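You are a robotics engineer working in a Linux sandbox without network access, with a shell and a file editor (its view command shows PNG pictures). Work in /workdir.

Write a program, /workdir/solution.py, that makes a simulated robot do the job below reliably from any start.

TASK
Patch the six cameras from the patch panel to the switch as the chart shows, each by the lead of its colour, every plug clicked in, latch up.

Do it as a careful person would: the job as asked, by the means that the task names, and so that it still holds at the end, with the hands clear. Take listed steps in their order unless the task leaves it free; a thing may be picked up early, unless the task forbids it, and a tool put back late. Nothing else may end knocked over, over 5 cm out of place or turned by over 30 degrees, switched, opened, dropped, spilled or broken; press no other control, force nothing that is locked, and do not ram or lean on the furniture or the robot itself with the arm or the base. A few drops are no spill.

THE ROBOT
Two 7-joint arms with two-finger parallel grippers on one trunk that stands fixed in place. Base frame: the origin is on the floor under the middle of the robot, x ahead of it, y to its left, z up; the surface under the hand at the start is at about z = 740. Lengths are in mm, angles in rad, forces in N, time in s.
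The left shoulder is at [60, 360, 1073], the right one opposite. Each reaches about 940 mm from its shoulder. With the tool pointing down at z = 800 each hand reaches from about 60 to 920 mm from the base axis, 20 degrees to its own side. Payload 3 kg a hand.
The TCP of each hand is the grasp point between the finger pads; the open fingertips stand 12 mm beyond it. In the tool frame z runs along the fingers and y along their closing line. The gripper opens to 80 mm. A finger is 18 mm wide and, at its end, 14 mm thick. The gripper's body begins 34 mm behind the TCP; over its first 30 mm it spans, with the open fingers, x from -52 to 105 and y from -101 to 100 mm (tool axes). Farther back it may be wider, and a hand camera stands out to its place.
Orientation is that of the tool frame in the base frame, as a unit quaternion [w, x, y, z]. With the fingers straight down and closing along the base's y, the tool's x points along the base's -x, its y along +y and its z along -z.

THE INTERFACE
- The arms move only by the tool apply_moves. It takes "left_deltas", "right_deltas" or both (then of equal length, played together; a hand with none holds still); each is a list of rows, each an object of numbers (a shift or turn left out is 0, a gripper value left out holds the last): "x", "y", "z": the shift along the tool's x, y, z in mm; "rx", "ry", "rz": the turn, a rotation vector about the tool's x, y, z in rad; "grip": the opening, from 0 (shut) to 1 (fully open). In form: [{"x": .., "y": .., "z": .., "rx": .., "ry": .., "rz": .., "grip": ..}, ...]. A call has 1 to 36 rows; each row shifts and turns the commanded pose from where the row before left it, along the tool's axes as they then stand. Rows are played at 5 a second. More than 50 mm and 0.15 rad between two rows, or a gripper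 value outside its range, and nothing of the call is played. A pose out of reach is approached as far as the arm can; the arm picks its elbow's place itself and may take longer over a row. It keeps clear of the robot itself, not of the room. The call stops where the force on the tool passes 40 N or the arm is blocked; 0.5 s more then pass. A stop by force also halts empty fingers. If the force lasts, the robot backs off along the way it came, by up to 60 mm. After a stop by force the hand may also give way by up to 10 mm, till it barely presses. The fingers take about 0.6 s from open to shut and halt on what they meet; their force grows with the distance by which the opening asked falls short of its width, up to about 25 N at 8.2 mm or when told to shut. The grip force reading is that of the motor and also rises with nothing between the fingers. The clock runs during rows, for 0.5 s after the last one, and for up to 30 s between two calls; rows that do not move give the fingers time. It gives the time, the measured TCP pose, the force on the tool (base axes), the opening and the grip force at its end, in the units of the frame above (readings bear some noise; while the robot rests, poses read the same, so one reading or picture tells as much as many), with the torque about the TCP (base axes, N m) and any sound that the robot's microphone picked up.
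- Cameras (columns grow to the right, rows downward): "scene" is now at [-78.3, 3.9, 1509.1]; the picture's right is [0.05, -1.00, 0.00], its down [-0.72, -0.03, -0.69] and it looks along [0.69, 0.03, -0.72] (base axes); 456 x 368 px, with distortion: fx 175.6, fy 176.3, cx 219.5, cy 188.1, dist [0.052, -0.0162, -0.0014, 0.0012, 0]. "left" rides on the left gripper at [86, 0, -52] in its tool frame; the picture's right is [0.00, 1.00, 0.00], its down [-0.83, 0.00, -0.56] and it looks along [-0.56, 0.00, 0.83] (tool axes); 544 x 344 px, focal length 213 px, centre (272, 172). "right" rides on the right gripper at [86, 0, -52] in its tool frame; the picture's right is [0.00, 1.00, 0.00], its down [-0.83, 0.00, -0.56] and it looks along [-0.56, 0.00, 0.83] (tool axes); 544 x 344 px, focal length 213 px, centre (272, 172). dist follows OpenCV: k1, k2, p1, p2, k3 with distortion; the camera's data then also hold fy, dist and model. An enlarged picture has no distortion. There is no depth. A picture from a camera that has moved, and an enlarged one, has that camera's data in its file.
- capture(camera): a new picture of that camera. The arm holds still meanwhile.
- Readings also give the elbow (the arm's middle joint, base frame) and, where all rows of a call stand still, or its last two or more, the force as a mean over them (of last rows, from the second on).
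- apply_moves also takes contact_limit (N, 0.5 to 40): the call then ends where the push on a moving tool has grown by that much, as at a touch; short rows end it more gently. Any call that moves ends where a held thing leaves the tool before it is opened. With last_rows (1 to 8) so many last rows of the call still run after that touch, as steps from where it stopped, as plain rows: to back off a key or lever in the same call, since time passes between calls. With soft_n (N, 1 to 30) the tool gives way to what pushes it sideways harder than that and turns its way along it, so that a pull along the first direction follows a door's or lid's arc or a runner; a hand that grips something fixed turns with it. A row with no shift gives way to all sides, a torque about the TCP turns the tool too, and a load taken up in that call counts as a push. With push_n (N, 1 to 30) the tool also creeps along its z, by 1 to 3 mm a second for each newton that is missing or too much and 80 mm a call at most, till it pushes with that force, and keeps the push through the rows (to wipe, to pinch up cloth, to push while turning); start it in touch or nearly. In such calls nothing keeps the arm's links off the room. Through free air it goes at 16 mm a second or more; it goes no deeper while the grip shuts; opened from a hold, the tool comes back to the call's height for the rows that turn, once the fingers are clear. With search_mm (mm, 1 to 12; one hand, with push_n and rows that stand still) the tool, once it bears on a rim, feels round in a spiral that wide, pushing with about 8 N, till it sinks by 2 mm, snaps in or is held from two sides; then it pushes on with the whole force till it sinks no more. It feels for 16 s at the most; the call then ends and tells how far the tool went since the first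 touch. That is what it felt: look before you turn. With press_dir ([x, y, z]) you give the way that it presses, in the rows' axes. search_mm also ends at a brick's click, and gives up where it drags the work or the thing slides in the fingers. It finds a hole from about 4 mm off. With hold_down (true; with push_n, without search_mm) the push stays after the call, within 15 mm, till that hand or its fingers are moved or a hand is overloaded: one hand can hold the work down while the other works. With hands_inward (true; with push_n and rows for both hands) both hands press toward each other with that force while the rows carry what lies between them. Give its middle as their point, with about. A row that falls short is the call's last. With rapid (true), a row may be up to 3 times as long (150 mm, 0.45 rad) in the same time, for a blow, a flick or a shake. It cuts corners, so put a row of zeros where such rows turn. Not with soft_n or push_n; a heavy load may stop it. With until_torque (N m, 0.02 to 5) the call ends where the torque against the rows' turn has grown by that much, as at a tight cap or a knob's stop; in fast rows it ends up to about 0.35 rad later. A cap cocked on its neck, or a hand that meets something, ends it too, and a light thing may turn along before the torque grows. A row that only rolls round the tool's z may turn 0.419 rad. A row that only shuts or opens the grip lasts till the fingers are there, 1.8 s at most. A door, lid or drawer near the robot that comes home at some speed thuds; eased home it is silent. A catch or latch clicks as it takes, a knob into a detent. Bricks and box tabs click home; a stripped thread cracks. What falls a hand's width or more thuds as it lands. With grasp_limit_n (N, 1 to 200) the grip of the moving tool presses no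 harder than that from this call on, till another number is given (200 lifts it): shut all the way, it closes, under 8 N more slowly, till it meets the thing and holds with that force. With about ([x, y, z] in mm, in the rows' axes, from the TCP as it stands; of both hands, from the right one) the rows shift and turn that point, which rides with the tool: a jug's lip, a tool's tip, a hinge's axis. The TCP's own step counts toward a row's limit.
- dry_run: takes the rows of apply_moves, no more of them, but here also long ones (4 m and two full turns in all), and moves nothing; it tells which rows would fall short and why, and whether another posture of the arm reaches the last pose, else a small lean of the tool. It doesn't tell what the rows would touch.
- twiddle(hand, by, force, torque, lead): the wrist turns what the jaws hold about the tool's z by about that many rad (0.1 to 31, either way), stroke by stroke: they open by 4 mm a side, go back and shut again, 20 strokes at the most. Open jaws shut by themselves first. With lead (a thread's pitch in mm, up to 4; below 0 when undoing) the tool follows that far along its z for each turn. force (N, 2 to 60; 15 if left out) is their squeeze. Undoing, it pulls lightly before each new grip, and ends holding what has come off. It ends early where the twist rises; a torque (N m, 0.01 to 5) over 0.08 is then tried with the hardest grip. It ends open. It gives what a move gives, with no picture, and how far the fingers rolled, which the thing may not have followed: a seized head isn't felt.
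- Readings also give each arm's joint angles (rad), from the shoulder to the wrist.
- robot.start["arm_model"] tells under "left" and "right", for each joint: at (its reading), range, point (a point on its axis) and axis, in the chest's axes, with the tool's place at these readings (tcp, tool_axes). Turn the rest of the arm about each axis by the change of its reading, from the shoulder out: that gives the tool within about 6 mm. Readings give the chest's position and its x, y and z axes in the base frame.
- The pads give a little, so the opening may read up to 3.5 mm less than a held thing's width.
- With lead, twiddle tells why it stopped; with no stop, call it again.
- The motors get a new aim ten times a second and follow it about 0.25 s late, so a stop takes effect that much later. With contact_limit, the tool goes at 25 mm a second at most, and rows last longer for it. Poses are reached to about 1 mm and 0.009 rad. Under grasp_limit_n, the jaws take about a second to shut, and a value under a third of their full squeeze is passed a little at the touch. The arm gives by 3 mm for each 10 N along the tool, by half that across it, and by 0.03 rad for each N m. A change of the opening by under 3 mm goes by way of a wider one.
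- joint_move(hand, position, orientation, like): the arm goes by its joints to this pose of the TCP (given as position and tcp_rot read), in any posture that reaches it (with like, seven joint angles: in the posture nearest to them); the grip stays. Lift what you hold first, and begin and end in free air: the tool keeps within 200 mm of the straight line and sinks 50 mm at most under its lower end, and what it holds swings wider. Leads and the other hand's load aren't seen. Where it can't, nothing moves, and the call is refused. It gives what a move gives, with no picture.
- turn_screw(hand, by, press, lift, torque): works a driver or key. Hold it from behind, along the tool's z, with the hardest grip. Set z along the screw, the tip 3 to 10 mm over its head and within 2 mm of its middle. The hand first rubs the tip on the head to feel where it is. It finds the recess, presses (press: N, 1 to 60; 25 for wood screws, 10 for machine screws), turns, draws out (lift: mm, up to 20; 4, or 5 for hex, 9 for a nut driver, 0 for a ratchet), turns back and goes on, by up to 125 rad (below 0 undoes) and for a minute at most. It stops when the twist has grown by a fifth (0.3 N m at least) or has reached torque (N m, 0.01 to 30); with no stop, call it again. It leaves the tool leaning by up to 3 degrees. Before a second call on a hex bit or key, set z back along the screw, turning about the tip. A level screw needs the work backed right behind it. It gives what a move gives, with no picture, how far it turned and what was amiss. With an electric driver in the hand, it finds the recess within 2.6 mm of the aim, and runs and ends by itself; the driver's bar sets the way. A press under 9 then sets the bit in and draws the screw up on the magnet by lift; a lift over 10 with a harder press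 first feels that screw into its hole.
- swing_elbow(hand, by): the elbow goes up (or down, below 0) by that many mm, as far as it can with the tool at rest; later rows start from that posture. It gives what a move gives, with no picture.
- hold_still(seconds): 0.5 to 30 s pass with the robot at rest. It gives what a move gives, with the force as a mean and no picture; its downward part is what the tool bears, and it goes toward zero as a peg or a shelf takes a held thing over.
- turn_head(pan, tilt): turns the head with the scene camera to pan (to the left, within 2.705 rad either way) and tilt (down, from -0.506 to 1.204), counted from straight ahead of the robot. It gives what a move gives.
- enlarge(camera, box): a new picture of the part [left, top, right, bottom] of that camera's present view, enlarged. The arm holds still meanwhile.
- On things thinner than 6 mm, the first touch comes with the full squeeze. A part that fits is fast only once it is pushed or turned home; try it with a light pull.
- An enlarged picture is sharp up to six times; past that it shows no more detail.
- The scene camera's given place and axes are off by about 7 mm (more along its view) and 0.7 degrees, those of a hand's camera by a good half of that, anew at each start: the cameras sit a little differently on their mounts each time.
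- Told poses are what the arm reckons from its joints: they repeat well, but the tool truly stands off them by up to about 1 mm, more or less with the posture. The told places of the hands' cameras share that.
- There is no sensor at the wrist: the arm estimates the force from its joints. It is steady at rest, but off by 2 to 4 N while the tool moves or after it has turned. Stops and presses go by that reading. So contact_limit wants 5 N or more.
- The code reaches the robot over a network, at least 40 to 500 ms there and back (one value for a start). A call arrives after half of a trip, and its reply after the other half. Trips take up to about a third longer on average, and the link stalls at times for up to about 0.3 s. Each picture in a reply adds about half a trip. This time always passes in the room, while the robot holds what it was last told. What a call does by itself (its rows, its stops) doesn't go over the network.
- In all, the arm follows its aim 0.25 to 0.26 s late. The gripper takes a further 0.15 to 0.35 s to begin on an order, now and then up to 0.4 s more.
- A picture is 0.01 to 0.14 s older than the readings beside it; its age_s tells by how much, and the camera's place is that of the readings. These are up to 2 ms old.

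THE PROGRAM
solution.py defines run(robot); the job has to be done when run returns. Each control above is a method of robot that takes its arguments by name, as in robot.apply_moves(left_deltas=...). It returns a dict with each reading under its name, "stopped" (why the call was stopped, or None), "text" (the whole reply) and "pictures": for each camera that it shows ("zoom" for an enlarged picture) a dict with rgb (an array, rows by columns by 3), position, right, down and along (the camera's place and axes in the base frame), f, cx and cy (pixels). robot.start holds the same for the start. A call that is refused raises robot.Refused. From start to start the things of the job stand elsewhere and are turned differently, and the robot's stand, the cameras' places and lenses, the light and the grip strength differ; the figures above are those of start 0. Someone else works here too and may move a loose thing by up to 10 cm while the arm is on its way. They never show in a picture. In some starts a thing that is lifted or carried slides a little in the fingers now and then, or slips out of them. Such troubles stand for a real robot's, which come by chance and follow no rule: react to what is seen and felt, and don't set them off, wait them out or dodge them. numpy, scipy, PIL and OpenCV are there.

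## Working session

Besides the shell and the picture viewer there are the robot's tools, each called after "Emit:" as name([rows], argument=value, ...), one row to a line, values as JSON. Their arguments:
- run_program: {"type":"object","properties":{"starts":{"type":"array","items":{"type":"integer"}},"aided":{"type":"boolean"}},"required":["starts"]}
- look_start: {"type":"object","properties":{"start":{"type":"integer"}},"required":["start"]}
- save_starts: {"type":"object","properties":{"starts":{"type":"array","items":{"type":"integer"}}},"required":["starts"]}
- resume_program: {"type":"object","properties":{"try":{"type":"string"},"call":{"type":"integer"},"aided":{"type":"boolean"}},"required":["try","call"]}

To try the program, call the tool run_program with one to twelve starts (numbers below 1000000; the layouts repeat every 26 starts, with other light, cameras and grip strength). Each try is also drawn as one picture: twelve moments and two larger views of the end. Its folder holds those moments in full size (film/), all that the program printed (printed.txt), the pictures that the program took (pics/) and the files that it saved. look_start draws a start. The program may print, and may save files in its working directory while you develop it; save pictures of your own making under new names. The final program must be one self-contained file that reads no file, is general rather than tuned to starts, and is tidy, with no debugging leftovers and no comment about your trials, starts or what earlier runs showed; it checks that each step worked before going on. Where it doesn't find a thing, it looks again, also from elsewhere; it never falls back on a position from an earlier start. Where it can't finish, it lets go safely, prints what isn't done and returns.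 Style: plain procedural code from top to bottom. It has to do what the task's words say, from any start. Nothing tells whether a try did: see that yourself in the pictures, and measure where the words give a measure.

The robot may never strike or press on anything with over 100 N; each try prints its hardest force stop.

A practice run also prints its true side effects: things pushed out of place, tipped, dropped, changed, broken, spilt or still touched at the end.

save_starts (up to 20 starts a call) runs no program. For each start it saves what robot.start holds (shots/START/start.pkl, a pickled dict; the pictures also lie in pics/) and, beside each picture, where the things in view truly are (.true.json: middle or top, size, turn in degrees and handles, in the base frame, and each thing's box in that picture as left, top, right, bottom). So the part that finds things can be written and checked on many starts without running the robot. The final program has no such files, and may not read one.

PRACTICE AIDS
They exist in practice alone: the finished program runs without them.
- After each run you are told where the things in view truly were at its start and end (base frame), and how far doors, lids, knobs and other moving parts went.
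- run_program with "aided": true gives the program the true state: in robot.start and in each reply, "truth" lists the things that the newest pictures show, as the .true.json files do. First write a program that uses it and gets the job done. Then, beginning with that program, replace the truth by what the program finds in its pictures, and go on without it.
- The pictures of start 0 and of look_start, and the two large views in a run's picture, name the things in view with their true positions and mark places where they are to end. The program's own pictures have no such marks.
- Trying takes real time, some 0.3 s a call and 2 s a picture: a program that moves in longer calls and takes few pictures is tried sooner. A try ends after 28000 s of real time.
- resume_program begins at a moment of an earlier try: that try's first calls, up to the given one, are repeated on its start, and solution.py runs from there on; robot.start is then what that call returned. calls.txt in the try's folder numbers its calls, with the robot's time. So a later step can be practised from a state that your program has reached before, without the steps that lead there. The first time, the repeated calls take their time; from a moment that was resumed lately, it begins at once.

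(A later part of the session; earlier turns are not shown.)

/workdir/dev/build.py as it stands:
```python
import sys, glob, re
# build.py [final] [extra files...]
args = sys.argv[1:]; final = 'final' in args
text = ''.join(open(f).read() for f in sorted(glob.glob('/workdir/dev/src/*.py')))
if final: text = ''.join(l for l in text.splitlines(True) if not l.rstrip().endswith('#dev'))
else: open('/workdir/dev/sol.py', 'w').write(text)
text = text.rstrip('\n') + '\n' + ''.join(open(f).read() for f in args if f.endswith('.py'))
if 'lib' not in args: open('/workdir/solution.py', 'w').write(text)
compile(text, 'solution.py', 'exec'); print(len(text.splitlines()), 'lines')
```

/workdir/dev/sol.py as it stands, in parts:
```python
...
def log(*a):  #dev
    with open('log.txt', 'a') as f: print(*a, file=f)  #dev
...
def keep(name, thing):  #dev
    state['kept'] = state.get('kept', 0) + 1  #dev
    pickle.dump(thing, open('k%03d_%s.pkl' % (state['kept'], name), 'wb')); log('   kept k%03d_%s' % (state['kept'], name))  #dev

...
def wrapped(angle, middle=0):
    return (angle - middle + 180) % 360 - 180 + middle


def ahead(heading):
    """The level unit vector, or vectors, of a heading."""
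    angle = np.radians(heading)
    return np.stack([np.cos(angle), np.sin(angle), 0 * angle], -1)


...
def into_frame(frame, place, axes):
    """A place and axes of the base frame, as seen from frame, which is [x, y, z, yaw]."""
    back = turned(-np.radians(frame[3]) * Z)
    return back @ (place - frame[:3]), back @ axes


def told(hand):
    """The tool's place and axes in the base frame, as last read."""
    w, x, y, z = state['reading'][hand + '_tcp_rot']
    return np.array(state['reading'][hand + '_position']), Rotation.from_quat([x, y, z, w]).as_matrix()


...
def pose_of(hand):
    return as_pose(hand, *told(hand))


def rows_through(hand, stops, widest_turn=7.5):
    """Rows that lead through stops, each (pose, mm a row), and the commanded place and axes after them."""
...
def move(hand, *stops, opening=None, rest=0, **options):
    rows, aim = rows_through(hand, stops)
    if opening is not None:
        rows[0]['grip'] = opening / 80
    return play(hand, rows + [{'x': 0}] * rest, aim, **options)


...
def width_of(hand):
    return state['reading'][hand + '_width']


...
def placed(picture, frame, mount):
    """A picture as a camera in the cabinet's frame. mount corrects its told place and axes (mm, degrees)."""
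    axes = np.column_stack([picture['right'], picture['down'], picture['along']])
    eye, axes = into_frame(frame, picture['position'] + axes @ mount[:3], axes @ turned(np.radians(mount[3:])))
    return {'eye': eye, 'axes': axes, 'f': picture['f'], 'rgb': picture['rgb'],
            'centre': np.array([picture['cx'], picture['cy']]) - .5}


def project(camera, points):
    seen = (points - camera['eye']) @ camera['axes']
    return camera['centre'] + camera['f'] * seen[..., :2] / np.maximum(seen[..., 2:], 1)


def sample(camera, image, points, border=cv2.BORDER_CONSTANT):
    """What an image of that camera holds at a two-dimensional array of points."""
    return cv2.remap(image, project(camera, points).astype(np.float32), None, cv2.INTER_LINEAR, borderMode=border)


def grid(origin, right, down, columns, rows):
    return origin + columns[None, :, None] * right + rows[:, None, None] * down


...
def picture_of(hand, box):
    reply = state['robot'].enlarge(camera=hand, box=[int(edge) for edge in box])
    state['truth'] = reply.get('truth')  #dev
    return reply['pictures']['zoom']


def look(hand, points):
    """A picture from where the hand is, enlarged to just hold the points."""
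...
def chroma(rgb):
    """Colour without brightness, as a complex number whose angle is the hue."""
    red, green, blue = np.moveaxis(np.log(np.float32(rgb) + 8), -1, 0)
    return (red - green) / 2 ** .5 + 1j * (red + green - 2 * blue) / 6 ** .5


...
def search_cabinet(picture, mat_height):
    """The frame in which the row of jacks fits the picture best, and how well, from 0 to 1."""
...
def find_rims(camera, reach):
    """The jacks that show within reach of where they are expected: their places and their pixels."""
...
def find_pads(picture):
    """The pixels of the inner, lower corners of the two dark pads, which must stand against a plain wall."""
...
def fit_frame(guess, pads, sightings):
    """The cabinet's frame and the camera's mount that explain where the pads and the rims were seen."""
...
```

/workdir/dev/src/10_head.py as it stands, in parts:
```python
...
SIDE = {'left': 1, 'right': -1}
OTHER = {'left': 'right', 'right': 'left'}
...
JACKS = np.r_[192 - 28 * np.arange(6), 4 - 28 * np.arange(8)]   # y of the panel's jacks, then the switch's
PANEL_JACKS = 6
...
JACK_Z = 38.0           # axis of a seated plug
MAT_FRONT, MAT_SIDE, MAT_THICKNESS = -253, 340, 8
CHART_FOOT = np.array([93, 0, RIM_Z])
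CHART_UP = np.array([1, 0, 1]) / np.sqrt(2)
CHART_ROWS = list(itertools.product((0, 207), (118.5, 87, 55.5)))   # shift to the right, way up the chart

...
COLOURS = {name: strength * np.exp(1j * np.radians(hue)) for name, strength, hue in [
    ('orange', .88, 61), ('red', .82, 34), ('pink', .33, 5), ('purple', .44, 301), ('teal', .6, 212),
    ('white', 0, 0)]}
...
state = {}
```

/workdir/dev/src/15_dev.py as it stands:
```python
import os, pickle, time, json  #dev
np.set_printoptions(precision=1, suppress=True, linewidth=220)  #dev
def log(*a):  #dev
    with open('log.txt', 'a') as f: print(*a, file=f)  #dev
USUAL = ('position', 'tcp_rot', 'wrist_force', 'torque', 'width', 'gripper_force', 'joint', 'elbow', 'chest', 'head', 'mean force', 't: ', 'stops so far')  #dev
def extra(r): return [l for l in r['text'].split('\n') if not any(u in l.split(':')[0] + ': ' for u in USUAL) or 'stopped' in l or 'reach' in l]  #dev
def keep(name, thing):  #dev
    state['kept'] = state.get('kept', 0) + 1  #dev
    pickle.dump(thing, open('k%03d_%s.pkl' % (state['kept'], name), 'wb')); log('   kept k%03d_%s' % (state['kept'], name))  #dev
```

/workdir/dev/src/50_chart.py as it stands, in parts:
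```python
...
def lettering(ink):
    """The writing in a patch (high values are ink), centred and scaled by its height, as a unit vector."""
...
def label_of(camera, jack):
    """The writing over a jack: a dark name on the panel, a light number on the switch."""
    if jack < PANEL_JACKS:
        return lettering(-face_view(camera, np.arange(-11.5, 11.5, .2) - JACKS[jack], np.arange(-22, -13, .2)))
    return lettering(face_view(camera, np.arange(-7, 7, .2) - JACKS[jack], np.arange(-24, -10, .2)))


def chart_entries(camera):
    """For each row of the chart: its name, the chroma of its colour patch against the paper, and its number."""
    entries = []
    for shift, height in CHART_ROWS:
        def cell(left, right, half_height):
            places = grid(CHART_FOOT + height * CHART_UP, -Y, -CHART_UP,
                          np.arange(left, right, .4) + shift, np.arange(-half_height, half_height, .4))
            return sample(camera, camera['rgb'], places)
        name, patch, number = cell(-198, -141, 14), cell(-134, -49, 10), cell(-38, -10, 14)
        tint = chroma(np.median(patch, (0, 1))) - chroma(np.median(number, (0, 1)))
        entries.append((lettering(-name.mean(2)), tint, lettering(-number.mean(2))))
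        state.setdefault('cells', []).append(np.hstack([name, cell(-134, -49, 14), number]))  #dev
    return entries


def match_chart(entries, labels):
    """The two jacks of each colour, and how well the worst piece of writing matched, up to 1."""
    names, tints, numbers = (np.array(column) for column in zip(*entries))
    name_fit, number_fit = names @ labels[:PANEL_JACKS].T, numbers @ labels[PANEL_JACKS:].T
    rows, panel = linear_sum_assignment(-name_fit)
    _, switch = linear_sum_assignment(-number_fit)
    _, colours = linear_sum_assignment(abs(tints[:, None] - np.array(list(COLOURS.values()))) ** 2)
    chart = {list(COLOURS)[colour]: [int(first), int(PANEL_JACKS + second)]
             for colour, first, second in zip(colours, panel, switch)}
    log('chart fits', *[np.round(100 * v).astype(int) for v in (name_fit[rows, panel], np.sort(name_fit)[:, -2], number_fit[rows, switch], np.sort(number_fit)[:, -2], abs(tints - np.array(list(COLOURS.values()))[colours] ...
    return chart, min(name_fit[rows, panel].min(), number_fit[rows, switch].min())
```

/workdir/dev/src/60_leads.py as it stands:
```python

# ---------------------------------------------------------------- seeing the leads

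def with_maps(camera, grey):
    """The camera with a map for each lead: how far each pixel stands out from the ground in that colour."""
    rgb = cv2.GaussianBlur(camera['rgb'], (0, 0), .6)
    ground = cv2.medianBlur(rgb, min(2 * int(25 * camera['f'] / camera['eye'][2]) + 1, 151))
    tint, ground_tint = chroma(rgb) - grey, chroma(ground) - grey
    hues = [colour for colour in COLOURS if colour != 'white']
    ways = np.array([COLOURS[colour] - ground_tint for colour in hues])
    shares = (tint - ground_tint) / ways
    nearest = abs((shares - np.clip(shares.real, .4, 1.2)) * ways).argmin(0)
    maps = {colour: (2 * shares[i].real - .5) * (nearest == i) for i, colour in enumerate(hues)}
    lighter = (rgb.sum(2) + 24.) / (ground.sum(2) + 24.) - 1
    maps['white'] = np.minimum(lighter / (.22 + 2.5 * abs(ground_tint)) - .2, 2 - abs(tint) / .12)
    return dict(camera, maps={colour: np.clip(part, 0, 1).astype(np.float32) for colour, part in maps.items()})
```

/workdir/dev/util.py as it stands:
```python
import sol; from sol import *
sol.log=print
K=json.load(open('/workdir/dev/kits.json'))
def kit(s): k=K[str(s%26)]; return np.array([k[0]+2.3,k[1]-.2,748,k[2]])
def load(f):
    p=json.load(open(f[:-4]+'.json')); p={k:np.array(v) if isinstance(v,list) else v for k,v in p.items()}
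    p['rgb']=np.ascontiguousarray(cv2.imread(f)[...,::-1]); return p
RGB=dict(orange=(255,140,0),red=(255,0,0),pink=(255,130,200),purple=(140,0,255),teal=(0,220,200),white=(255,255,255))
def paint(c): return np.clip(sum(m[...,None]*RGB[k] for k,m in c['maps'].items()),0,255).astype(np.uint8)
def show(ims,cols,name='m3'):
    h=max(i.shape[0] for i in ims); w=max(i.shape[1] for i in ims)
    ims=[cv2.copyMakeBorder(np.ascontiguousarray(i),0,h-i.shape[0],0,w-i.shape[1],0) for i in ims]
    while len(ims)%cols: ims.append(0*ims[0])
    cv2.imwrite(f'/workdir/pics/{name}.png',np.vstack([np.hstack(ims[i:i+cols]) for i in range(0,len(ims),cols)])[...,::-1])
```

View /workdir/pics/m3.png

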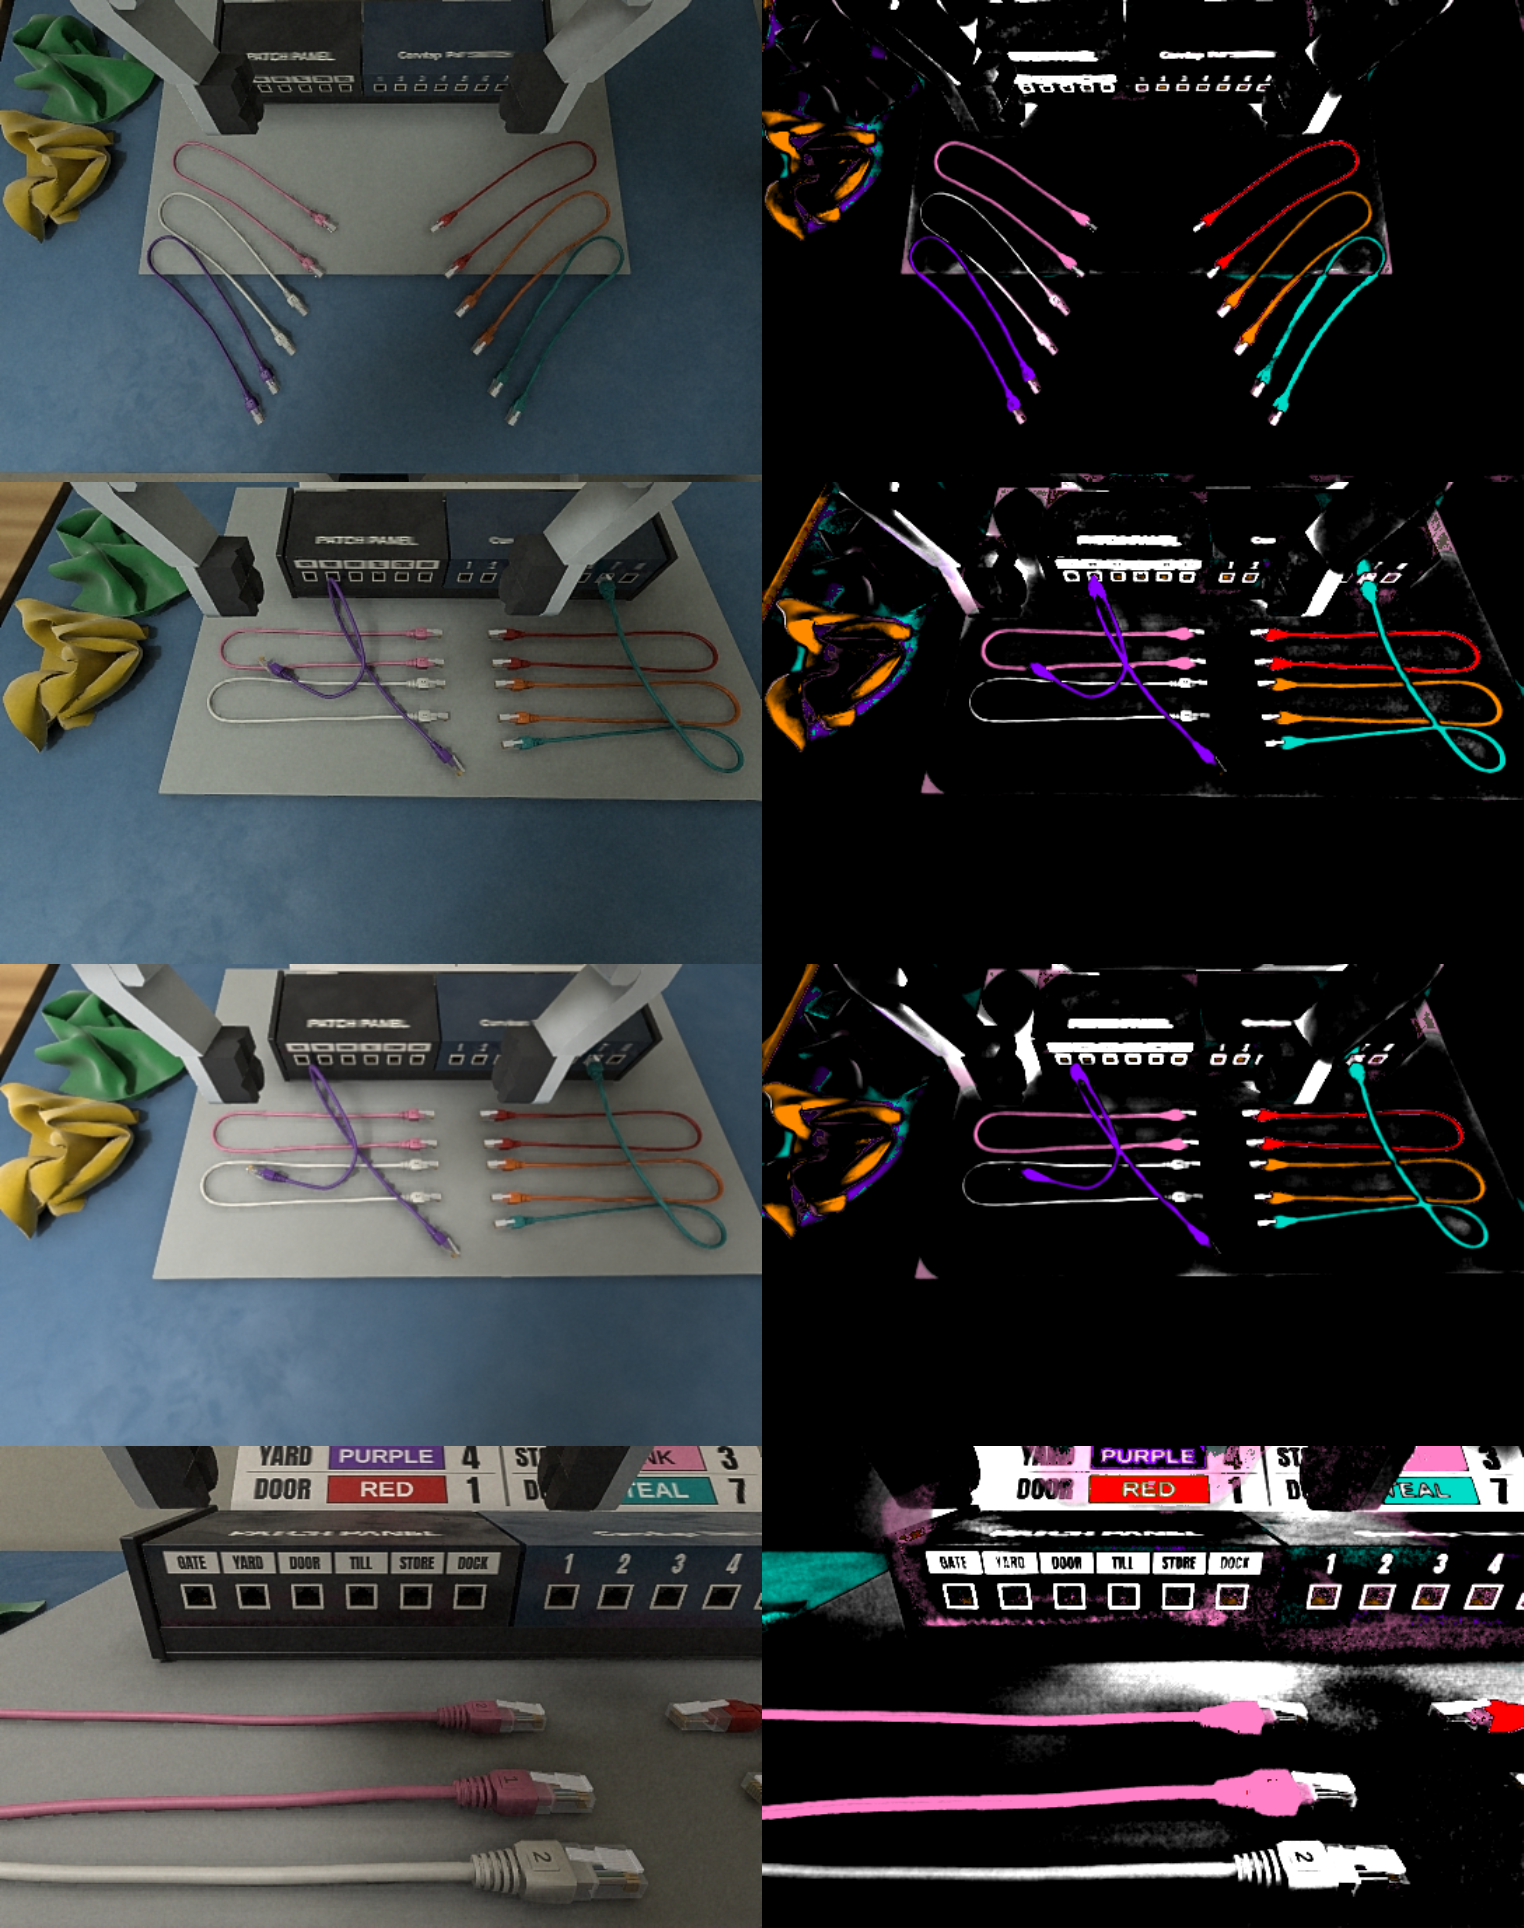

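```bash
cd /workdir/dev; python3 - <<'EOF'
s=open('src/60_leads.py').read()
a=s.index("    hues = [")
s=s[:a]+'''    ways = np.array([colour - ground_tint + 1e-3 for colour in (*COLOURS.values(), TABLE_TINT)])
    shares = (tint - ground_tint) / ways
    nearest = abs((shares - np.clip(shares.real, .4, 1.2)) * ways).argmin(0)
    maps = {colour: (2 * shares[i].real - .5) * (nearest == i) for i, colour in enumerate(COLOURS)}
    lighter = (rgb.sum(2) + 24.) / (ground.sum(2) + 24.) - 1
    maps['white'] = np.minimum(lighter / (.22 + 2.5 * abs(ground_tint)) - .2, 2 - abs(tint) / .12)
    return dict(camera, maps={colour: np.clip(part, 0, 1).astype(np.float32) for colour, part in maps.items()})


def block(*sections):
    """The corners of a solid with these cross-sections, each (x, half width, bottom, top)."""
    return np.array([(x, y, z) for x, half, *heights in sections for y in (-half, half) for z in heights], float)


def plug_axes(plug):
    """A plug is [x, y, z, heading, rise, roll] of its boot's middle; its x points to the tip, its z to the latch."""
    return Rotation.from_euler('ZYX', plug[3:] * [1, -1, 1], degrees=True).as_matrix()


def drawn(camera, plug):
    """Where the plug would show in the picture: 1 on its coloured parts, 2 on its latch."""
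    canvas, axes = np.zeros(camera['rgb'].shape[:2], np.uint8), plug_axes(plug)
    for label, corners in PLUG_PARTS:
        outline = cv2.convexHull(np.int32(16 * project(camera, plug[:3] + corners @ axes.T)))
        cv2.fillConvexPoly(canvas, outline, label, cv2.LINE_8, 4)
    return canvas

'''
open('src/60_leads.py','w').write(s)
s=open('src/10_head.py').read()
s=s.replace("\nX, Y, Z", "TABLE_TINT = .35 * np.exp(1j * np.radians(239))\n\nX, Y, Z")
open('src/10_head.py','w').write(s)
EOF
python3 build.py lib; cat > t7.py <<'EOF'
from util import *
def cal(s,h):
    L=lambda n: pickle.load(open(f'/workdir/runs/006_start{s}/{h}_{n}.pkl','rb'))
    frame=guess=kit(s); z=L('g100'); p,R=z['pose']; pic=z['pictures']['zoom']
    pads=(pic,np.array([p+R@[.7,sg*z['width']/2,16] for sg in (-1,1)]),find_pads(pic)); mount=np.zeros(6); S=[]
    for n in ['farz','c5','c2','c3','c4']:
        pic=L(n)['pictures']['zoom']; S.append((pic,*find_rims(placed(pic,frame,mount),8))); frame,mount=fit_frame(guess,pads,S)
    cams=[placed(L(n)['pictures']['zoom'],frame,mount) for n in ('c0','c1','c2','c3','c4','c5')]
    c=cams[4]; grey=chroma(np.median(sample(c,c['rgb'],grid(0*X,X,Y,np.arange(-120.,-40),np.arange(0.,100)*SIDE[h])),(0,1)))
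    return [with_maps(c,grey) for c in cams]
def parts(v):
    return [(1,block((-30,2.5,-1.5,1.5),(-19,2.5,-1.5,1.5))),(1,block((v[0],v[1],-v[2],v[2]),(v[3],v[4],-v[5],v[5]))),(1,block((v[3],v[4],-v[5],v[5]),(v[6],v[7],-v[8],v[8]),(v[9],v[7],-v[8],v[8]))),
      (2,block((v[10],1.6,v[11]-.8,v[11]),(v[12],1.6,v[13]-.8,v[13]))),(2,block((v[12],3,v[13]-.8,v[13]),(v[14],3,v[15]-.8,v[15])))]
v=np.array([-19,3.7,3,-8,5.2,4,-5.5,6.5,5,6,5,7.5,14.5,6,24.5,4.3]); sol.PLUG_PARTS=parts(v)
ims=[]
for s,h,col,pl in ((4,'left','pink',[-56.3,55,5,-90,0,0]),(0,'right','red',[-56.3,-55,5,90,0,0]),(4,'left','white',[-126.3,55,5,-90,0,0])):
    pl=np.array(pl,float)
    for c in cal(s,h):
        u=project(c,pl[:3]); k=c['f']/np.linalg.norm(c['eye']-pl[:3]); z=4.2/k
        M=np.array([[z,0,150-z*u[0]],[0,z,90-z*u[1]]]); c2=dict(c,rgb=cv2.warpAffine(c['rgb'],M,(300,180),flags=cv2.INTER_CUBIC),f=c['f']*z,centre=M@np.r_[c['centre'],1])
        d=drawn(c2,pl); im=c2['rgb'].copy()
        for l in (1,2): cv2.drawContours(im,cv2.findContours(np.uint8(d==l),0,1)[0],-1,(0,255,0) if l==1 else (0,120,255))
        ims.append(im[::-1,::-1])
show(ims,6)
EOF
python3 t7.py
```

```text
346 lines
```

View /workdir/pics/m3.png

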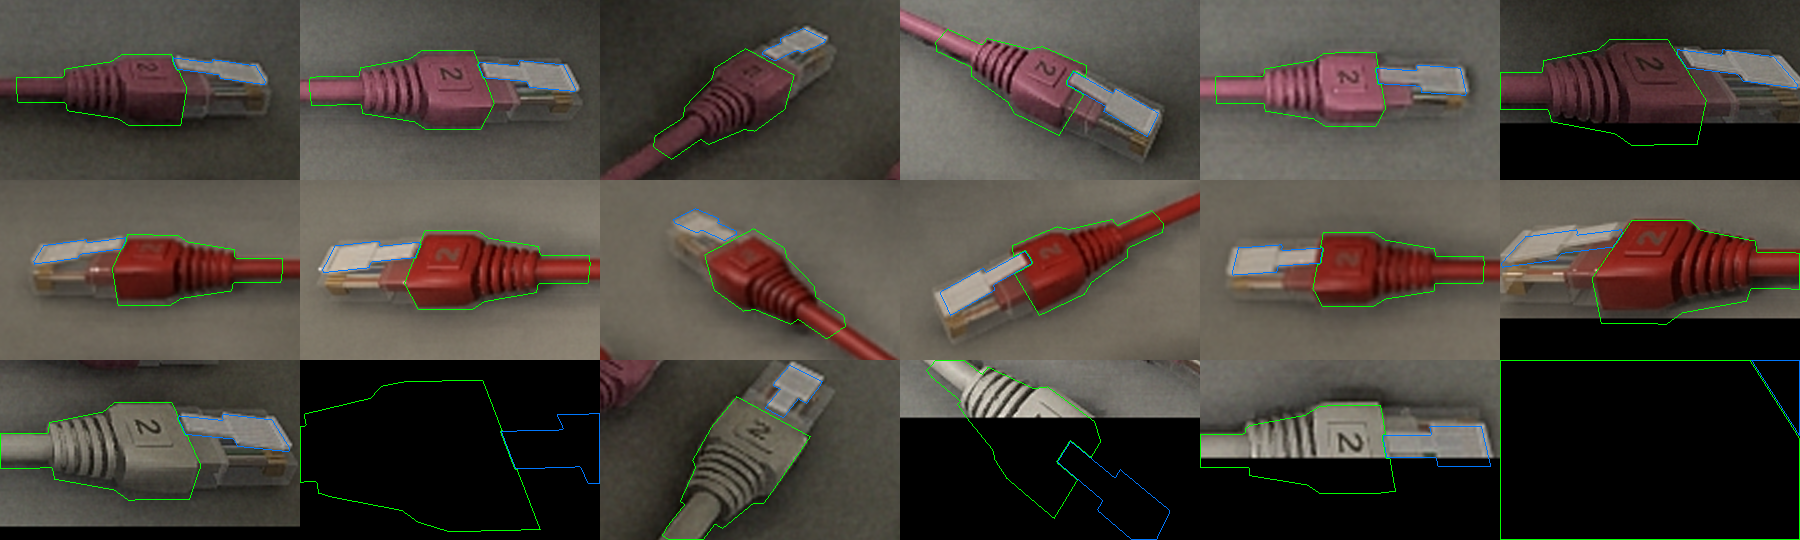

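```bash
cd /workdir/dev; python3 - <<'EOF'
s=open('src/10_head.py').read()
s=s.replace("\nX, Y, Z", '''
# A plug, about the middle of its boot, with x toward the tip and z toward the latch. Each part is
# coloured (1) or the white latch (2), and is given by cross-sections (x, half width, bottom, top).
PLUG_PARTS = [(label, np.array([(x, y, z) for x, half, *heights in sections for y in (-half, half) for z in heights]))
              for label, sections in [
                  (1, [(-32, 2.5, -1.5, 1.5), (-19, 2.5, -1.5, 1.5)]),
                  (1, [(-19, 3.5, -2.7, 2.7), (-7, 5.2, -3.8, 3.8)]),
                  (1, [(-7, 5.2, -3.8, 3.8), (-4, 6.4, -4.7, 4.7), (6, 6.4, -4.7, 4.7)]),
                  (1, [(6, 3.8, -2, 2), (11.5, 3.8, -2, 2)]),
                  (2, [(5, 1.6, 6.7, 7.5), (14.5, 1.6, 5.2, 6)]),
                  (2, [(14.5, 3, 5.2, 6), (25.3, 3, 3.4, 4.3)])]]
TIP = 26                # from the boot's middle to the tip
SEATED_X = -13.8        # the boot's middle when the plug is home

X, Y, Z''')
open('src/10_head.py','w').write(s)
s=open('src/60_leads.py').read()
a=s.index("def block"); b=s.index("def plug_axes")
s=s[:a]+s[b:]+'''
def ground_at(places):
    """The height of the mat or the table under each place."""
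    return np.where((places[..., 0] > MAT_FRONT) & (abs(places[..., 1]) < MAT_SIDE), 0, -MAT_THICKNESS)


def search_plugs(camera, colour):
    """What may be loose plugs of that colour, the likeliest first, as (likeness, plug)."""
    places = grid(0 * X, -Y, -X, np.arange(-400, 400, 1.5), np.arange(0, 530, 1.5))
    own, white = (sample(camera, camera['maps'][name], places) for name in (colour, 'white'))
    above = {'eye': 1500 * Z, 'axes': np.column_stack([-Y, -X, -Z]), 'f': 1000, 'centre': np.array([26, 26]),
             'rgb': np.zeros((53, 53))}
    headings, scores = np.arange(0, 360, 10), []
    for heading in headings:
        parts = drawn(above, np.array([0, 0, 0, heading, 0, 0.]))
        offsets = grid(0 * X, -Y, -X, *[1.5 * np.arange(-26, 27)] * 2)
        along, across = offsets @ ahead(heading), abs(offsets @ ahead(heading + 90))
        flanks, cable, latch = (parts == 1) & (across > 3), (parts == 1) & (along < -15), parts == 2
        beside = (across > np.interp(along, [-24, -5], [5, 9])) & (across < 13) & (abs(along) < 32)
        beyond = (along > (30 if colour == 'white' else 16)) & (along < 38) & (across < 6)
        kernel = sum(weight * part / part.sum() for weight, part in
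                     ((.6, flanks), (.25, cable), (-.6, beside), (-.35, beyond)))
        scores.append(cv2.filter2D(own, -1, kernel) + cv2.filter2D(white, -1, .15 * latch / latch.sum()))
    best, found = np.max(scores, 0), []
    while best.max() > .3 and len(found) < 5:
        row, column = np.unravel_index(best.argmax(), best.shape)
        place, heading = places[row, column], headings[np.argmax([score[row, column] for score in scores])]
        lifted = place + (camera['eye'] - place) * (ground_at(place) + 5) / camera['eye'][2]
        found.append((float(best.max()), np.r_[lifted, wrapped(heading), 0, 0]))
        best[np.linalg.norm(places - place - np.clip((places - place) @ ahead(heading), -25, 25)[..., None]
                            * ahead(heading), axis=2) < 11] = 0
    return found


def likeness(cameras, colour, plug):
    """How well the pictures show a plug there: about 1 if they do, below 0 if they do not."""
    total = 0
    for camera in cameras:
        parts = drawn(camera, plug)
        for label, name in ((1, colour), (2, 'white')):
            shown = camera['maps'][name][parts == label]
            total += (1.6 * shown.sum() - .6 * shown.size) / camera['plug_area']
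    return total / len(cameras)


def around(camera, plug):
    """The part of a camera's maps that lies round a plug, at about two pixels a millimetre."""
    scale = 2.2 * ((plug[:3] - camera['eye']) @ camera['axes'][:, 2]) / camera['f']
    shift = 110 - scale * project(camera, plug[:3])
    maps = {name: cv2.GaussianBlur(cv2.warpAffine(part, np.c_[scale * np.eye(2), shift], (220, 220)), (0, 0), 1.2)
            for name, part in camera['maps'].items()}
    near = dict(camera, maps=maps, rgb=maps['white'], f=scale * camera['f'], centre=scale * camera['centre'] + shift)
    return dict(near, plug_area=np.count_nonzero(drawn(near, plug)) + 1)


def climb(score, values, steps):
    """Improve the values by ever smaller steps, which are the rows of steps and the sums of two of them."""
    moves = [sign * step for step in steps for sign in (1, -1)]
    pairs = [first + second for first, second in itertools.combinations(moves, 2) if np.any(first + second)]
    best = score(values)
    for size in (1, .5, .25, .12):
        for _ in range(12):
            before = best
            for choices in (moves, pairs):
                for step in choices if best == before else ():
                    trial = score(values + size * step)
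                    if trial > best:
                        best, values = trial, values + size * step
            if best == before:
                break
    return best, values


def fit_plug(cameras, colour, plug):
    """The pose near plug that two or more pictures show best, and its likeness."""
    near = [around(camera, plug) for camera in cameras]
    to_eye = np.mean([camera['eye'] for camera in cameras], 0) - plug[:3]
    steps = np.diag([2., 2, 0, 6, 8, 24])
    steps[2, :3] = 3 * to_eye / to_eye[2]

    def score(pose):
        sunk = max(0, ground_at(pose) + 4 - pose[2])
        return likeness(near, colour, pose) - .01 * sunk - (pose[4] / 150) ** 2

    _, plug = climb(score, plug, steps[:4])
    plug = max((np.r_[plug[:5], roll] for roll in range(-180, 180, 20)), key=score)
    fit, plug = climb(score, plug, steps)
    return np.r_[plug[:5], wrapped(plug[5])], fit


def shown_at(cameras, colour, places):
    """How plainly all cameras show that colour at a two-dimensional array of places."""
    return np.min([sample(camera, camera['maps'][colour], places) for camera in cameras], 0)


def trace_cable(cameras, colour, start):
    """Follow a cable away from its plug while the pictures show it. Points are [x, y, z, heading to the plug]."""
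    soft = [cv2.GaussianBlur(camera['maps'][colour], (0, 0), 1.3 * camera['f'] / camera['eye'][2]) for camera in cameras]
    bends, climbs = np.array(list(itertools.product((-18, -9, -3, 0, 3, 9, 18), (-1.5, 0, 1.5)))).T
    paths, sums, support = np.array([[start]]), np.zeros(1), np.ones((1, 1))
    for _ in range(16):
        headings = paths[:, -1, 3:] + bends
        places = paths[:, -1:, :3] - 6 * ahead(headings) + climbs[:, None] * Z
        places[..., 2] = np.maximum(places[..., 2], ground_at(places) + 2.5)
        shown = np.mean([sample(camera, image, places) for camera, image in zip(cameras, soft)], 0)
        totals = sums[:, None] + shown - (bends / 35) ** 2 - .02 * abs(climbs) - .001 * places[..., 2]
        kept = np.unravel_index(np.argsort(-totals, axis=None)[:300], totals.shape)
        paths = np.concatenate([paths[kept[0]], np.c_[places[kept], headings[kept]][:, None]], 1)
        sums, support = totals[kept], np.c_[support[kept[0]], shown[kept]]
    last = np.flatnonzero(support[0] > .6 * np.median(support[0, 1:6]) + .05)[-1]
    return paths[0, :last + 1]


def crowding(cameras, place, heading, opening):
    """The share of the two fingers' footprints that leads cover, when they come down beside a place."""
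    sides = np.arange(opening / 2 - 1, opening / 2 + 16)
    footprints = grid(place * [1, 1, 0], ahead(heading), ahead(heading + 90), np.arange(-11., 12), np.r_[-sides, sides])
    heights = np.arange(ground_at(place) + 3, 45, 3)
    column = np.vstack([footprints + height * Z for height in heights])
    shown = np.max([shown_at(cameras, colour, column) for colour in COLOURS], 0)
    return np.mean(shown.reshape(len(heights), -1).max(0) > .5)

'''
open('src/60_leads.py','w').write(s)
EOF
sed -i 's/= -253, 340, 8/= -255, 340, 8/' src/10_head.py
cat > src/65_setup.py <<'EOF'

# ---------------------------------------------------------------- getting to know the place

def park(hand, aside=400):
    """Put a hand high up on its own side."""
    pose, goal = pose_of(hand), np.array([-230, aside * SIDE[hand], 250, 0, 0])
    if np.abs(pose - goal).max() > 10:
        move(hand, (np.r_[pose[:2], max(pose[2], 125), pose[3:]], 25), (goal, 45))


def find_cabinet():
    """Set both hands' frames roughly on the cabinet. False if it does not show from anywhere."""
    park('right', 340)
    for pose in ([-200, -20, 200, 0, 30], [-150, -20, 160, -10, 30], [-150, 80, 160, 0, 30], [-260, 0, 180, 0, 35]):
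        move('left', (pose, 45), opening=80, rest=2)
        fit, frame = search_cabinet(picture_of('left', [72, 20, 472, 273]), state['frame']['left'][2])
        log('cabinet', round(float(fit), 2), frame)  #dev
        if fit > .42:
            state['frame'] = {hand: frame for hand in SIDE}
            return True
    return False


def calibrate(hand):
    """Fit a hand's frame and camera mount to its pads and the jacks; give the labels of its own jacks, or None."""
    side, guess = SIDE[hand], state['frame'][hand]
    own = np.arange(PANEL_JACKS) if hand == 'left' else np.arange(PANEL_JACKS, len(JACKS))
    park(OTHER[hand])
    move(hand, ([-130, 90 * side, 230, 0, 35], 45), opening=80, rest=2)
    picture, (place, axes) = picture_of(hand, [112, 142, 432, 344]), told(hand)
    corners = np.array([[.7, -width_of(hand) / 2, 16], [.7, width_of(hand) / 2, 16]])
    pads, sightings = (picture, place + corners @ axes.T, find_pads(picture)), []
    for x, y, z, yaw, pitch in ([-55, 100, 150, 0, 5], [-65, 140, 115, -40, 20], [-65, 60, 115, 30, 20],
                                [-35, 105, 100, 0, 35]):
        move(hand, ([x, y * side, z, yaw * side, pitch], 30), rest=2)
        picture = picture_of(hand, [72, 20, 472, 273])
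        state['frame'][hand], state['mount'][hand] = fit_frame(guess, pads, sightings)
        sightings.append((picture, *find_rims(placed(picture, state['frame'][hand], state['mount'][hand]), 10)))
    state['frame'][hand], state['mount'][hand] = frame, mount = fit_frame(guess, pads, sightings)
    log('calibrated', hand, [len(s[1]) for s in sightings], frame.round(2).tolist(), mount.round(2).tolist()); keep('cal_' + hand, (guess, pads, sightings))  #dev
    if sum(len(places) for _, places, _ in sightings) < 16:
        state['frame'][hand] = guess
        return None
    high, low = (placed(sightings[i][0], frame, mount) for i in (0, -1))
    mat = sample(high, high['rgb'], grid(0 * X, -X, side * Y, np.arange(40, 130), np.arange(0, 220)))
    state['grey'][hand] = chroma(np.median(mat, (0, 1)))
    return [label_of(low, jack) for jack in own]


def read_chart(hand, labels):
    """The two jacks of each colour, or None if the chart cannot be read."""
    park(OTHER[hand])
    for pose in ([-110, -20, 215, 0, 35], [-60, -40, 200, 0, 40], [-160, 0, 240, 0, 35]):
        move(hand, (pose, 30), rest=2)
        entries = []
        for shift in CHART_HALVES:
            camera = look(hand, grid(CHART_FOOT, -Y, CHART_UP, np.array([-200, -8]) + shift, np.array([40, 135])))
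            entries += [chart_entry(camera, CHART_FOOT - shift * Y + way * CHART_UP) for way in CHART_ROWS]
        chart, fit = match_chart(entries, np.array(labels))
        if fit > .8:
            return chart
    return None

EOF
python3 - <<'EOF'
s=open('src/50_chart.py').read()
a=s.index("def chart_entries"); b=s.index("def match_chart")
s=s[:a]+'''def chart_entry(camera, right_end):
    """A row of the chart: its name, the chroma of its colour patch against the paper, and its number."""
    name, patch, number = (
        sample(camera, camera['rgb'], grid(right_end, -Y, -CHART_UP, np.arange(*span, .4), np.arange(-half, half, .4)))
        for span, half in (((-198, -141), 14), ((-134, -49), 10), ((-38, -10), 14)))
    tint = chroma(np.median(patch, (0, 1))) - chroma(np.median(number, (0, 1)))
    return lettering(-name.mean(2)), tint, lettering(-number.mean(2))


'''+s[b:]
open('src/50_chart.py','w').write(s)
s=open('src/10_head.py').read()
a=s.index("CHART_ROWS"); b=s.index("\n",a)
s=s[:a]+"CHART_HALVES, CHART_ROWS = (0, 207), (118.5, 87, 55.5)   # right ends of the rows; their way up the chart"+s[b:]
open('src/10_head.py','w').write(s)
EOF
python3 build.py lib; cat > t8.py <<'EOF'
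from util import *
for f,s in (('../runs/010_start26/pics/158_left.png',0),('../runs/011_start26/pics/'+sorted(os.listdir('../runs/011_start26/pics'))[-1],0),('../runs/011_start130/pics/'+sorted(os.listdir('../runs/011_start130/pics'))[-1],0)):
    c=placed(load(f),kit(s),np.zeros(6))
    grey=chroma(np.median(sample(c,c['rgb'],grid(0*X,X,Y,np.arange(-120.,-40),np.arange(-50.,50))),(0,1)))
    c=with_maps(c,grey)
    for col in COLOURS:
        t=time.time(); r=search_plugs(c,col); print(col,'%.1fs'%(time.time()-t),*['%.2f %s'%(a,p[[0,1,3]].astype(int)) for a,p in r])
exec(open('t7.py').read().split('def parts')[0])
for s,h,col,pl in ((4,'left','pink',[-56.3,55,5,-90,0,0]),(0,'right','red',[-56.3,-55,5,90,0,0]),(4,'left','white',[-126.3,55,5,-90,0,0])):
    cs=cal(s,h); pl=np.array(pl,float)
    for idx in ((0,4),(2,4)):
        t=time.time(); p,f=fit_plug([cs[i] for i in idx],col,pl+[2,3,0,6,0,0]); print(col,idx,p-pl,'%.2f %.1fs'%(f,time.time()-t))
    t=time.time(); tr=trace_cable([cs[0],cs[4]],col,np.r_[p[:3]-24*plug_axes(p)[:,0],p[3]]); print(tr[::3].T,time.time()-t, crowding([cs[0],cs[4]],p[:3],p[3],24),crowding([cs[0],cs[4]],tr[2,:3],p[3],12))
EOF
python3 t8.py
```

```text
533 lines
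orange 0.6s 0.68 [-289 -121  140] 0.66 [-336 -141  140] 0.40 [-265 -148  -50] 0.38 [-300 -177  150] 0.38 [-304 -160  -30]
red 0.6s 0.63 [-237 -107  130] 0.61 [-175  -89  130] 0.37 [-218 -136  -60] 0.36 [-157 -120  -60] 0.33 [-206 -135  -40]
pink 0.6s 0.66 [-175   83 -120] 0.66 [-237  101 -130] 0.40 [-218  131   60] 0.34 [-160  116   70] 0.33 [ -96  300 -180]
purple 0.6s 0.63 [-421  170 -150] 0.61 [-384  153 -150] 0.37 [-390  192   40] 0.36 [-356  176   40] 0.34 [-259  312   60]
teal 0.6s 0.70 [-419 -180  150] 0.56 [-384 -160  150] 0.47 [-265 -236  -30] 0.44 [-300 -219  150] 0.44 [-259 -252  -50]
white 0.6s 0.73 [ -24 -262  140] 0.53 [  -3 -265 -160] 0.50 [ -12  171 -170] 0.38 [-337  135 -140] 0.36 [ -35 -267  -80]
orange 0.6s 0.66 [-162  -59   90] 0.64 [-119  -59   90] 0.40 [-168  -93 -100] 0.39 [-129 -306    0] 0.39 [-115  -94  -80]
red 0.6s 0.67 [-48 -59  90] 0.64 [-90 -60  80] 0.40 [ -53  -94 -100] 0.40 [ -50 -226  100] 0.39 [-87 -93 -80]
pink 0.6s 0.76 [-47  51 -80] 0.74 [-90  49 -80] 0.42 [-88  85  80] 0.41 [-45  85  80] 0.41 [ -57   43 -110]
purple 0.6s 0.62 [-103  229   60] 0.62 [-61 135  20] 0.51 [-209   27 -130] 0.49 [-107  122 -170] 0.45 [-181   48   30]
teal 0.6s 0.69 [-191  -59   90] 0.42 [-209 -257 -140] 0.41 [-191  -94  -90] 0.40 [-156 -232   10] 0.40 [ -85 -211 -160]
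white 0.6s 0.64 [  -7 -127  -60] 0.64 [-118   52  -90] 0.51 [-160   51  -90] 0.41 [-125   86  100] 0.35 [-115   91   80]
orange 0.6s 0.60 [-121  -52   90] 0.56 [-163  -52   90] 0.37 [-116  -87  -80] 0.35 [-157  -86  -80] 0.33 [-129 -292    0]
red 0.6s 0.63 [-48 -52  80] 0.59 [-91 -53  80] 0.40 [-47 -86 -80] 0.36 [-88 -86 -80] 0.35 [ -56  -99 -100]
pink 0.6s 0.76 [-91  57 -80] 0.74 [-48  57 -80] 0.40 [-47  91  80] 0.39 [-90  91  80] 0.38 [ -59   48 -110]
purple 0.6s 0.56 [-132  234   70] 0.56 [-61 148  30] 0.47 [-212   33 -140] 0.44 [-181   54   30] 0.44 [-112  126 -160]
teal 0.6s 0.61 [-191  -53   90] 0.40 [ -13 -186  170] 0.38 [-208 -245 -140] 0.37 [ -97 -202 -160] 0.37 [ -27 -195 -170]
white 0.6s 0.75 [ -14 -120  -50] 0.61 [-119   58  -90] 0.48 [  -4 -114 -160] 0.41 [-162   58  -80] 0.39 [-116   94   80]
pink (0, 4) [0.5 0.  0.  0.  0.  2.9] 0.72 0.2s
pink (2, 4) [ 0.6 -0.5 -0.8 -0.8  1.   0. ] 0.76 0.2s
[[-55.3 -55.1 -55.5 -55.2 -55.  -54.1]
 [ 78.5  96.5 114.5 132.5 150.5 168.5]
 [  3.8   3.8   3.8   2.5   2.5   2.5]
 [-90.8 -90.8 -90.8 -90.8 -90.8 -93.8]] 0.01180887222290039 0.12148337595907928 0.005115089514066497
red (0, 4) [-0.3  0.1  0.4  0.  -1.   0. ] 0.61 0.1s
red (2, 4) [  0.8   0.7  -1.1  -0.7   1.  -12. ] 0.64 0.2s
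[[ -55.8  -56.3  -56.2  -56.1  -55.7  -55. ]
 [ -78.3  -96.3 -114.3 -132.3 -150.2 -168.2]
 [   3.4    4.9    4.9    3.4    3.4    3.4]
 [  89.3   89.3   92.3   89.3   92.3   92.3]] 0.011697769165039062 0.06010230179028133 0.0
white (0, 4) [ 2.  -1.2 -0.8  0.7 -2.   6. ] 0.20 0.2s
white (2, 4) [ 0.8 -0.5 -0.8  0.7  4.   3.1] 0.08 0.2s
[[-125.8 -125.7 -125.9 -125.5 -124.8 -124.7]
 [  78.5   96.5  114.5  132.5  150.4  168.4]
 [   2.6    5.6    5.6    4.1    4.1    4.1]
 [ -89.3  -89.3  -89.3  -92.3  -92.3  -92.3]] 0.011738061904907227 0.2442455242966752 0.08951406649616368
```

```bash
cd /workdir/dev; cat > src/70_looking.py <<'EOF'

# ---------------------------------------------------------------- looking for plugs

def travel(hand, pose, **options):
    """Go to a pose in the air, over the cabinet and the leads, with the other hand out of the way."""
    park(OTHER[hand])
    start = pose_of(hand)
    rise = [(np.r_[start[:2], CLEAR_Z, start[3:]], 25)] if start[2] < CLEAR_Z - 5 else []
    return move(hand, *rise, (pose, 45), **options)


def survey(hand, viewpoint):
    """A wide picture of the leads on and near a hand's side of the table."""
    y, pitch = viewpoint
    travel(hand, [-250, y * SIDE[hand], 300, -90 * SIDE[hand], pitch], rest=2)
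    camera = placed(picture_of(hand, [100, 0, 444, 217]), state['frame'][hand], state['mount'][hand])
    keep('survey', (camera, state['grey'][hand], state['frame'][hand], state['truth']))  #dev
    return with_maps(camera, state['grey'][hand])


def stereo(hand, place, yaw):
    """Two close pictures of a place, taken side by side."""
    cameras = []
    for aside in (-35, 35):
        travel(hand, np.r_[(place + aside * ahead(yaw + 90))[:2], 125, yaw, 0], rest=2)
        corners = grid(place, ahead(yaw), ahead(yaw + 90), np.array([-70, 70]), np.array([-60, 60]))
        cameras.append(with_maps(look(hand, corners), state['grey'][hand]))
    return cameras


def inspect(hand, colour, guess, yaw):
    """Look closely at what seemed a plug. Gives its pose, or None, and the two cameras."""
    cameras = stereo(hand, guess[:3] - 15 * ahead(guess[3]), yaw)
    keep('inspect_' + colour, ([{k: v for k, v in c.items() if k != 'maps'} for c in cameras], state['grey'][hand], state['frame'][hand], state['truth'], guess))  #dev
    seen = [plug for _, plug in search_plugs(cameras[1], colour) if np.linalg.norm(plug[:2] - guess[:2]) < 25]
    plug, fit = max((fit_plug(cameras, colour, start) for start in [guess] + seen[:1]), key=lambda found: found[1])
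    log('  inspected', colour, plug, 'fit %.2f' % fit, 'guess', guess, true_plug(hand, colour, plug))  #dev
    return plug, cameras

EOF
cat >> src/15_dev.py <<'EOF'
def true_plug(hand, colour, plug, truth=None, frame=None):  #dev
    frame = state['frame'][hand] if frame is None else frame; mid = plug[:3] + 3.5 * plug_axes(plug)[:, 0]  #dev
    ts = [(into_frame(frame, np.array(t['centre']), np.eye(3))[0], t) for t in truth or state.get('truth') or [] if colour + ' patch plug' in t['name']]  #dev
    if not ts: return ''  #dev
    p, t = min(ts, key=lambda a: np.linalg.norm(a[0] - mid)); d = mid - p  #dev
    return 'TRUE err %s dyaw %.1f tilt %d h %d' % (np.array([d @ ahead(plug[3]), d @ ahead(plug[3] + 90), d[2]]), wrapped(plug[3] - t['yaw'] - 90 + frame[3]), t['tilt'] - 90, t['foot_top_z'][1] - t['foot_top_z'][0])  #dev
EOF
python3 - <<'EOF'
s=open('src/10_head.py').read()
s=s.replace("\nX, Y, Z", "\nCLEAR_Z = 100           # a hand at this height clears the cabinet and the leads\n\nX, Y, Z")
open('src/10_head.py','w').write(s)
EOF
cat > e3.py <<'EOF'
def run(robot):
    state.update(robot=robot, reading=robot.start, grey={}, mount={}, frame={h: np.array([760., 0, 748, 0]) for h in SIDE})
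    state['aim'] = {h: told(h) for h in SIDE}
    find_cabinet()
    labels = calibrate('left') + calibrate('right')
    log(read_chart('right', labels))
    for hand, cols in (('right', ['teal', 'red']), ('left', ['white', 'purple'])):
        c = survey(hand, (0, -22))
        for col in cols:
            found = search_plugs(c, col); log(col, *['%.2f %s' % (a, p[[0, 1, 3]].astype(int)) for a, p in found])
            for k in (0, 1): inspect(hand, col, found[k][1], (-90 + 180 * k) * SIDE[hand])
    park('left')
    for stops in ([[-15, 0, 46, 0, 10]], [[-200, 0, 100, 0, 10], [-15, 300, 46, 0, 10], [-200, 0, 100, 0, 10]], [[-200, 0, 100, -130, 0]], [[-230, 330, 250, 0, 0]]):
        r = robot.dry_run(right_deltas=rows_through('right', [(p, 150) for p in stops], 30)[0]); log(r)
EOF
python3 build.py e3.py
```

```text
594 lines
```

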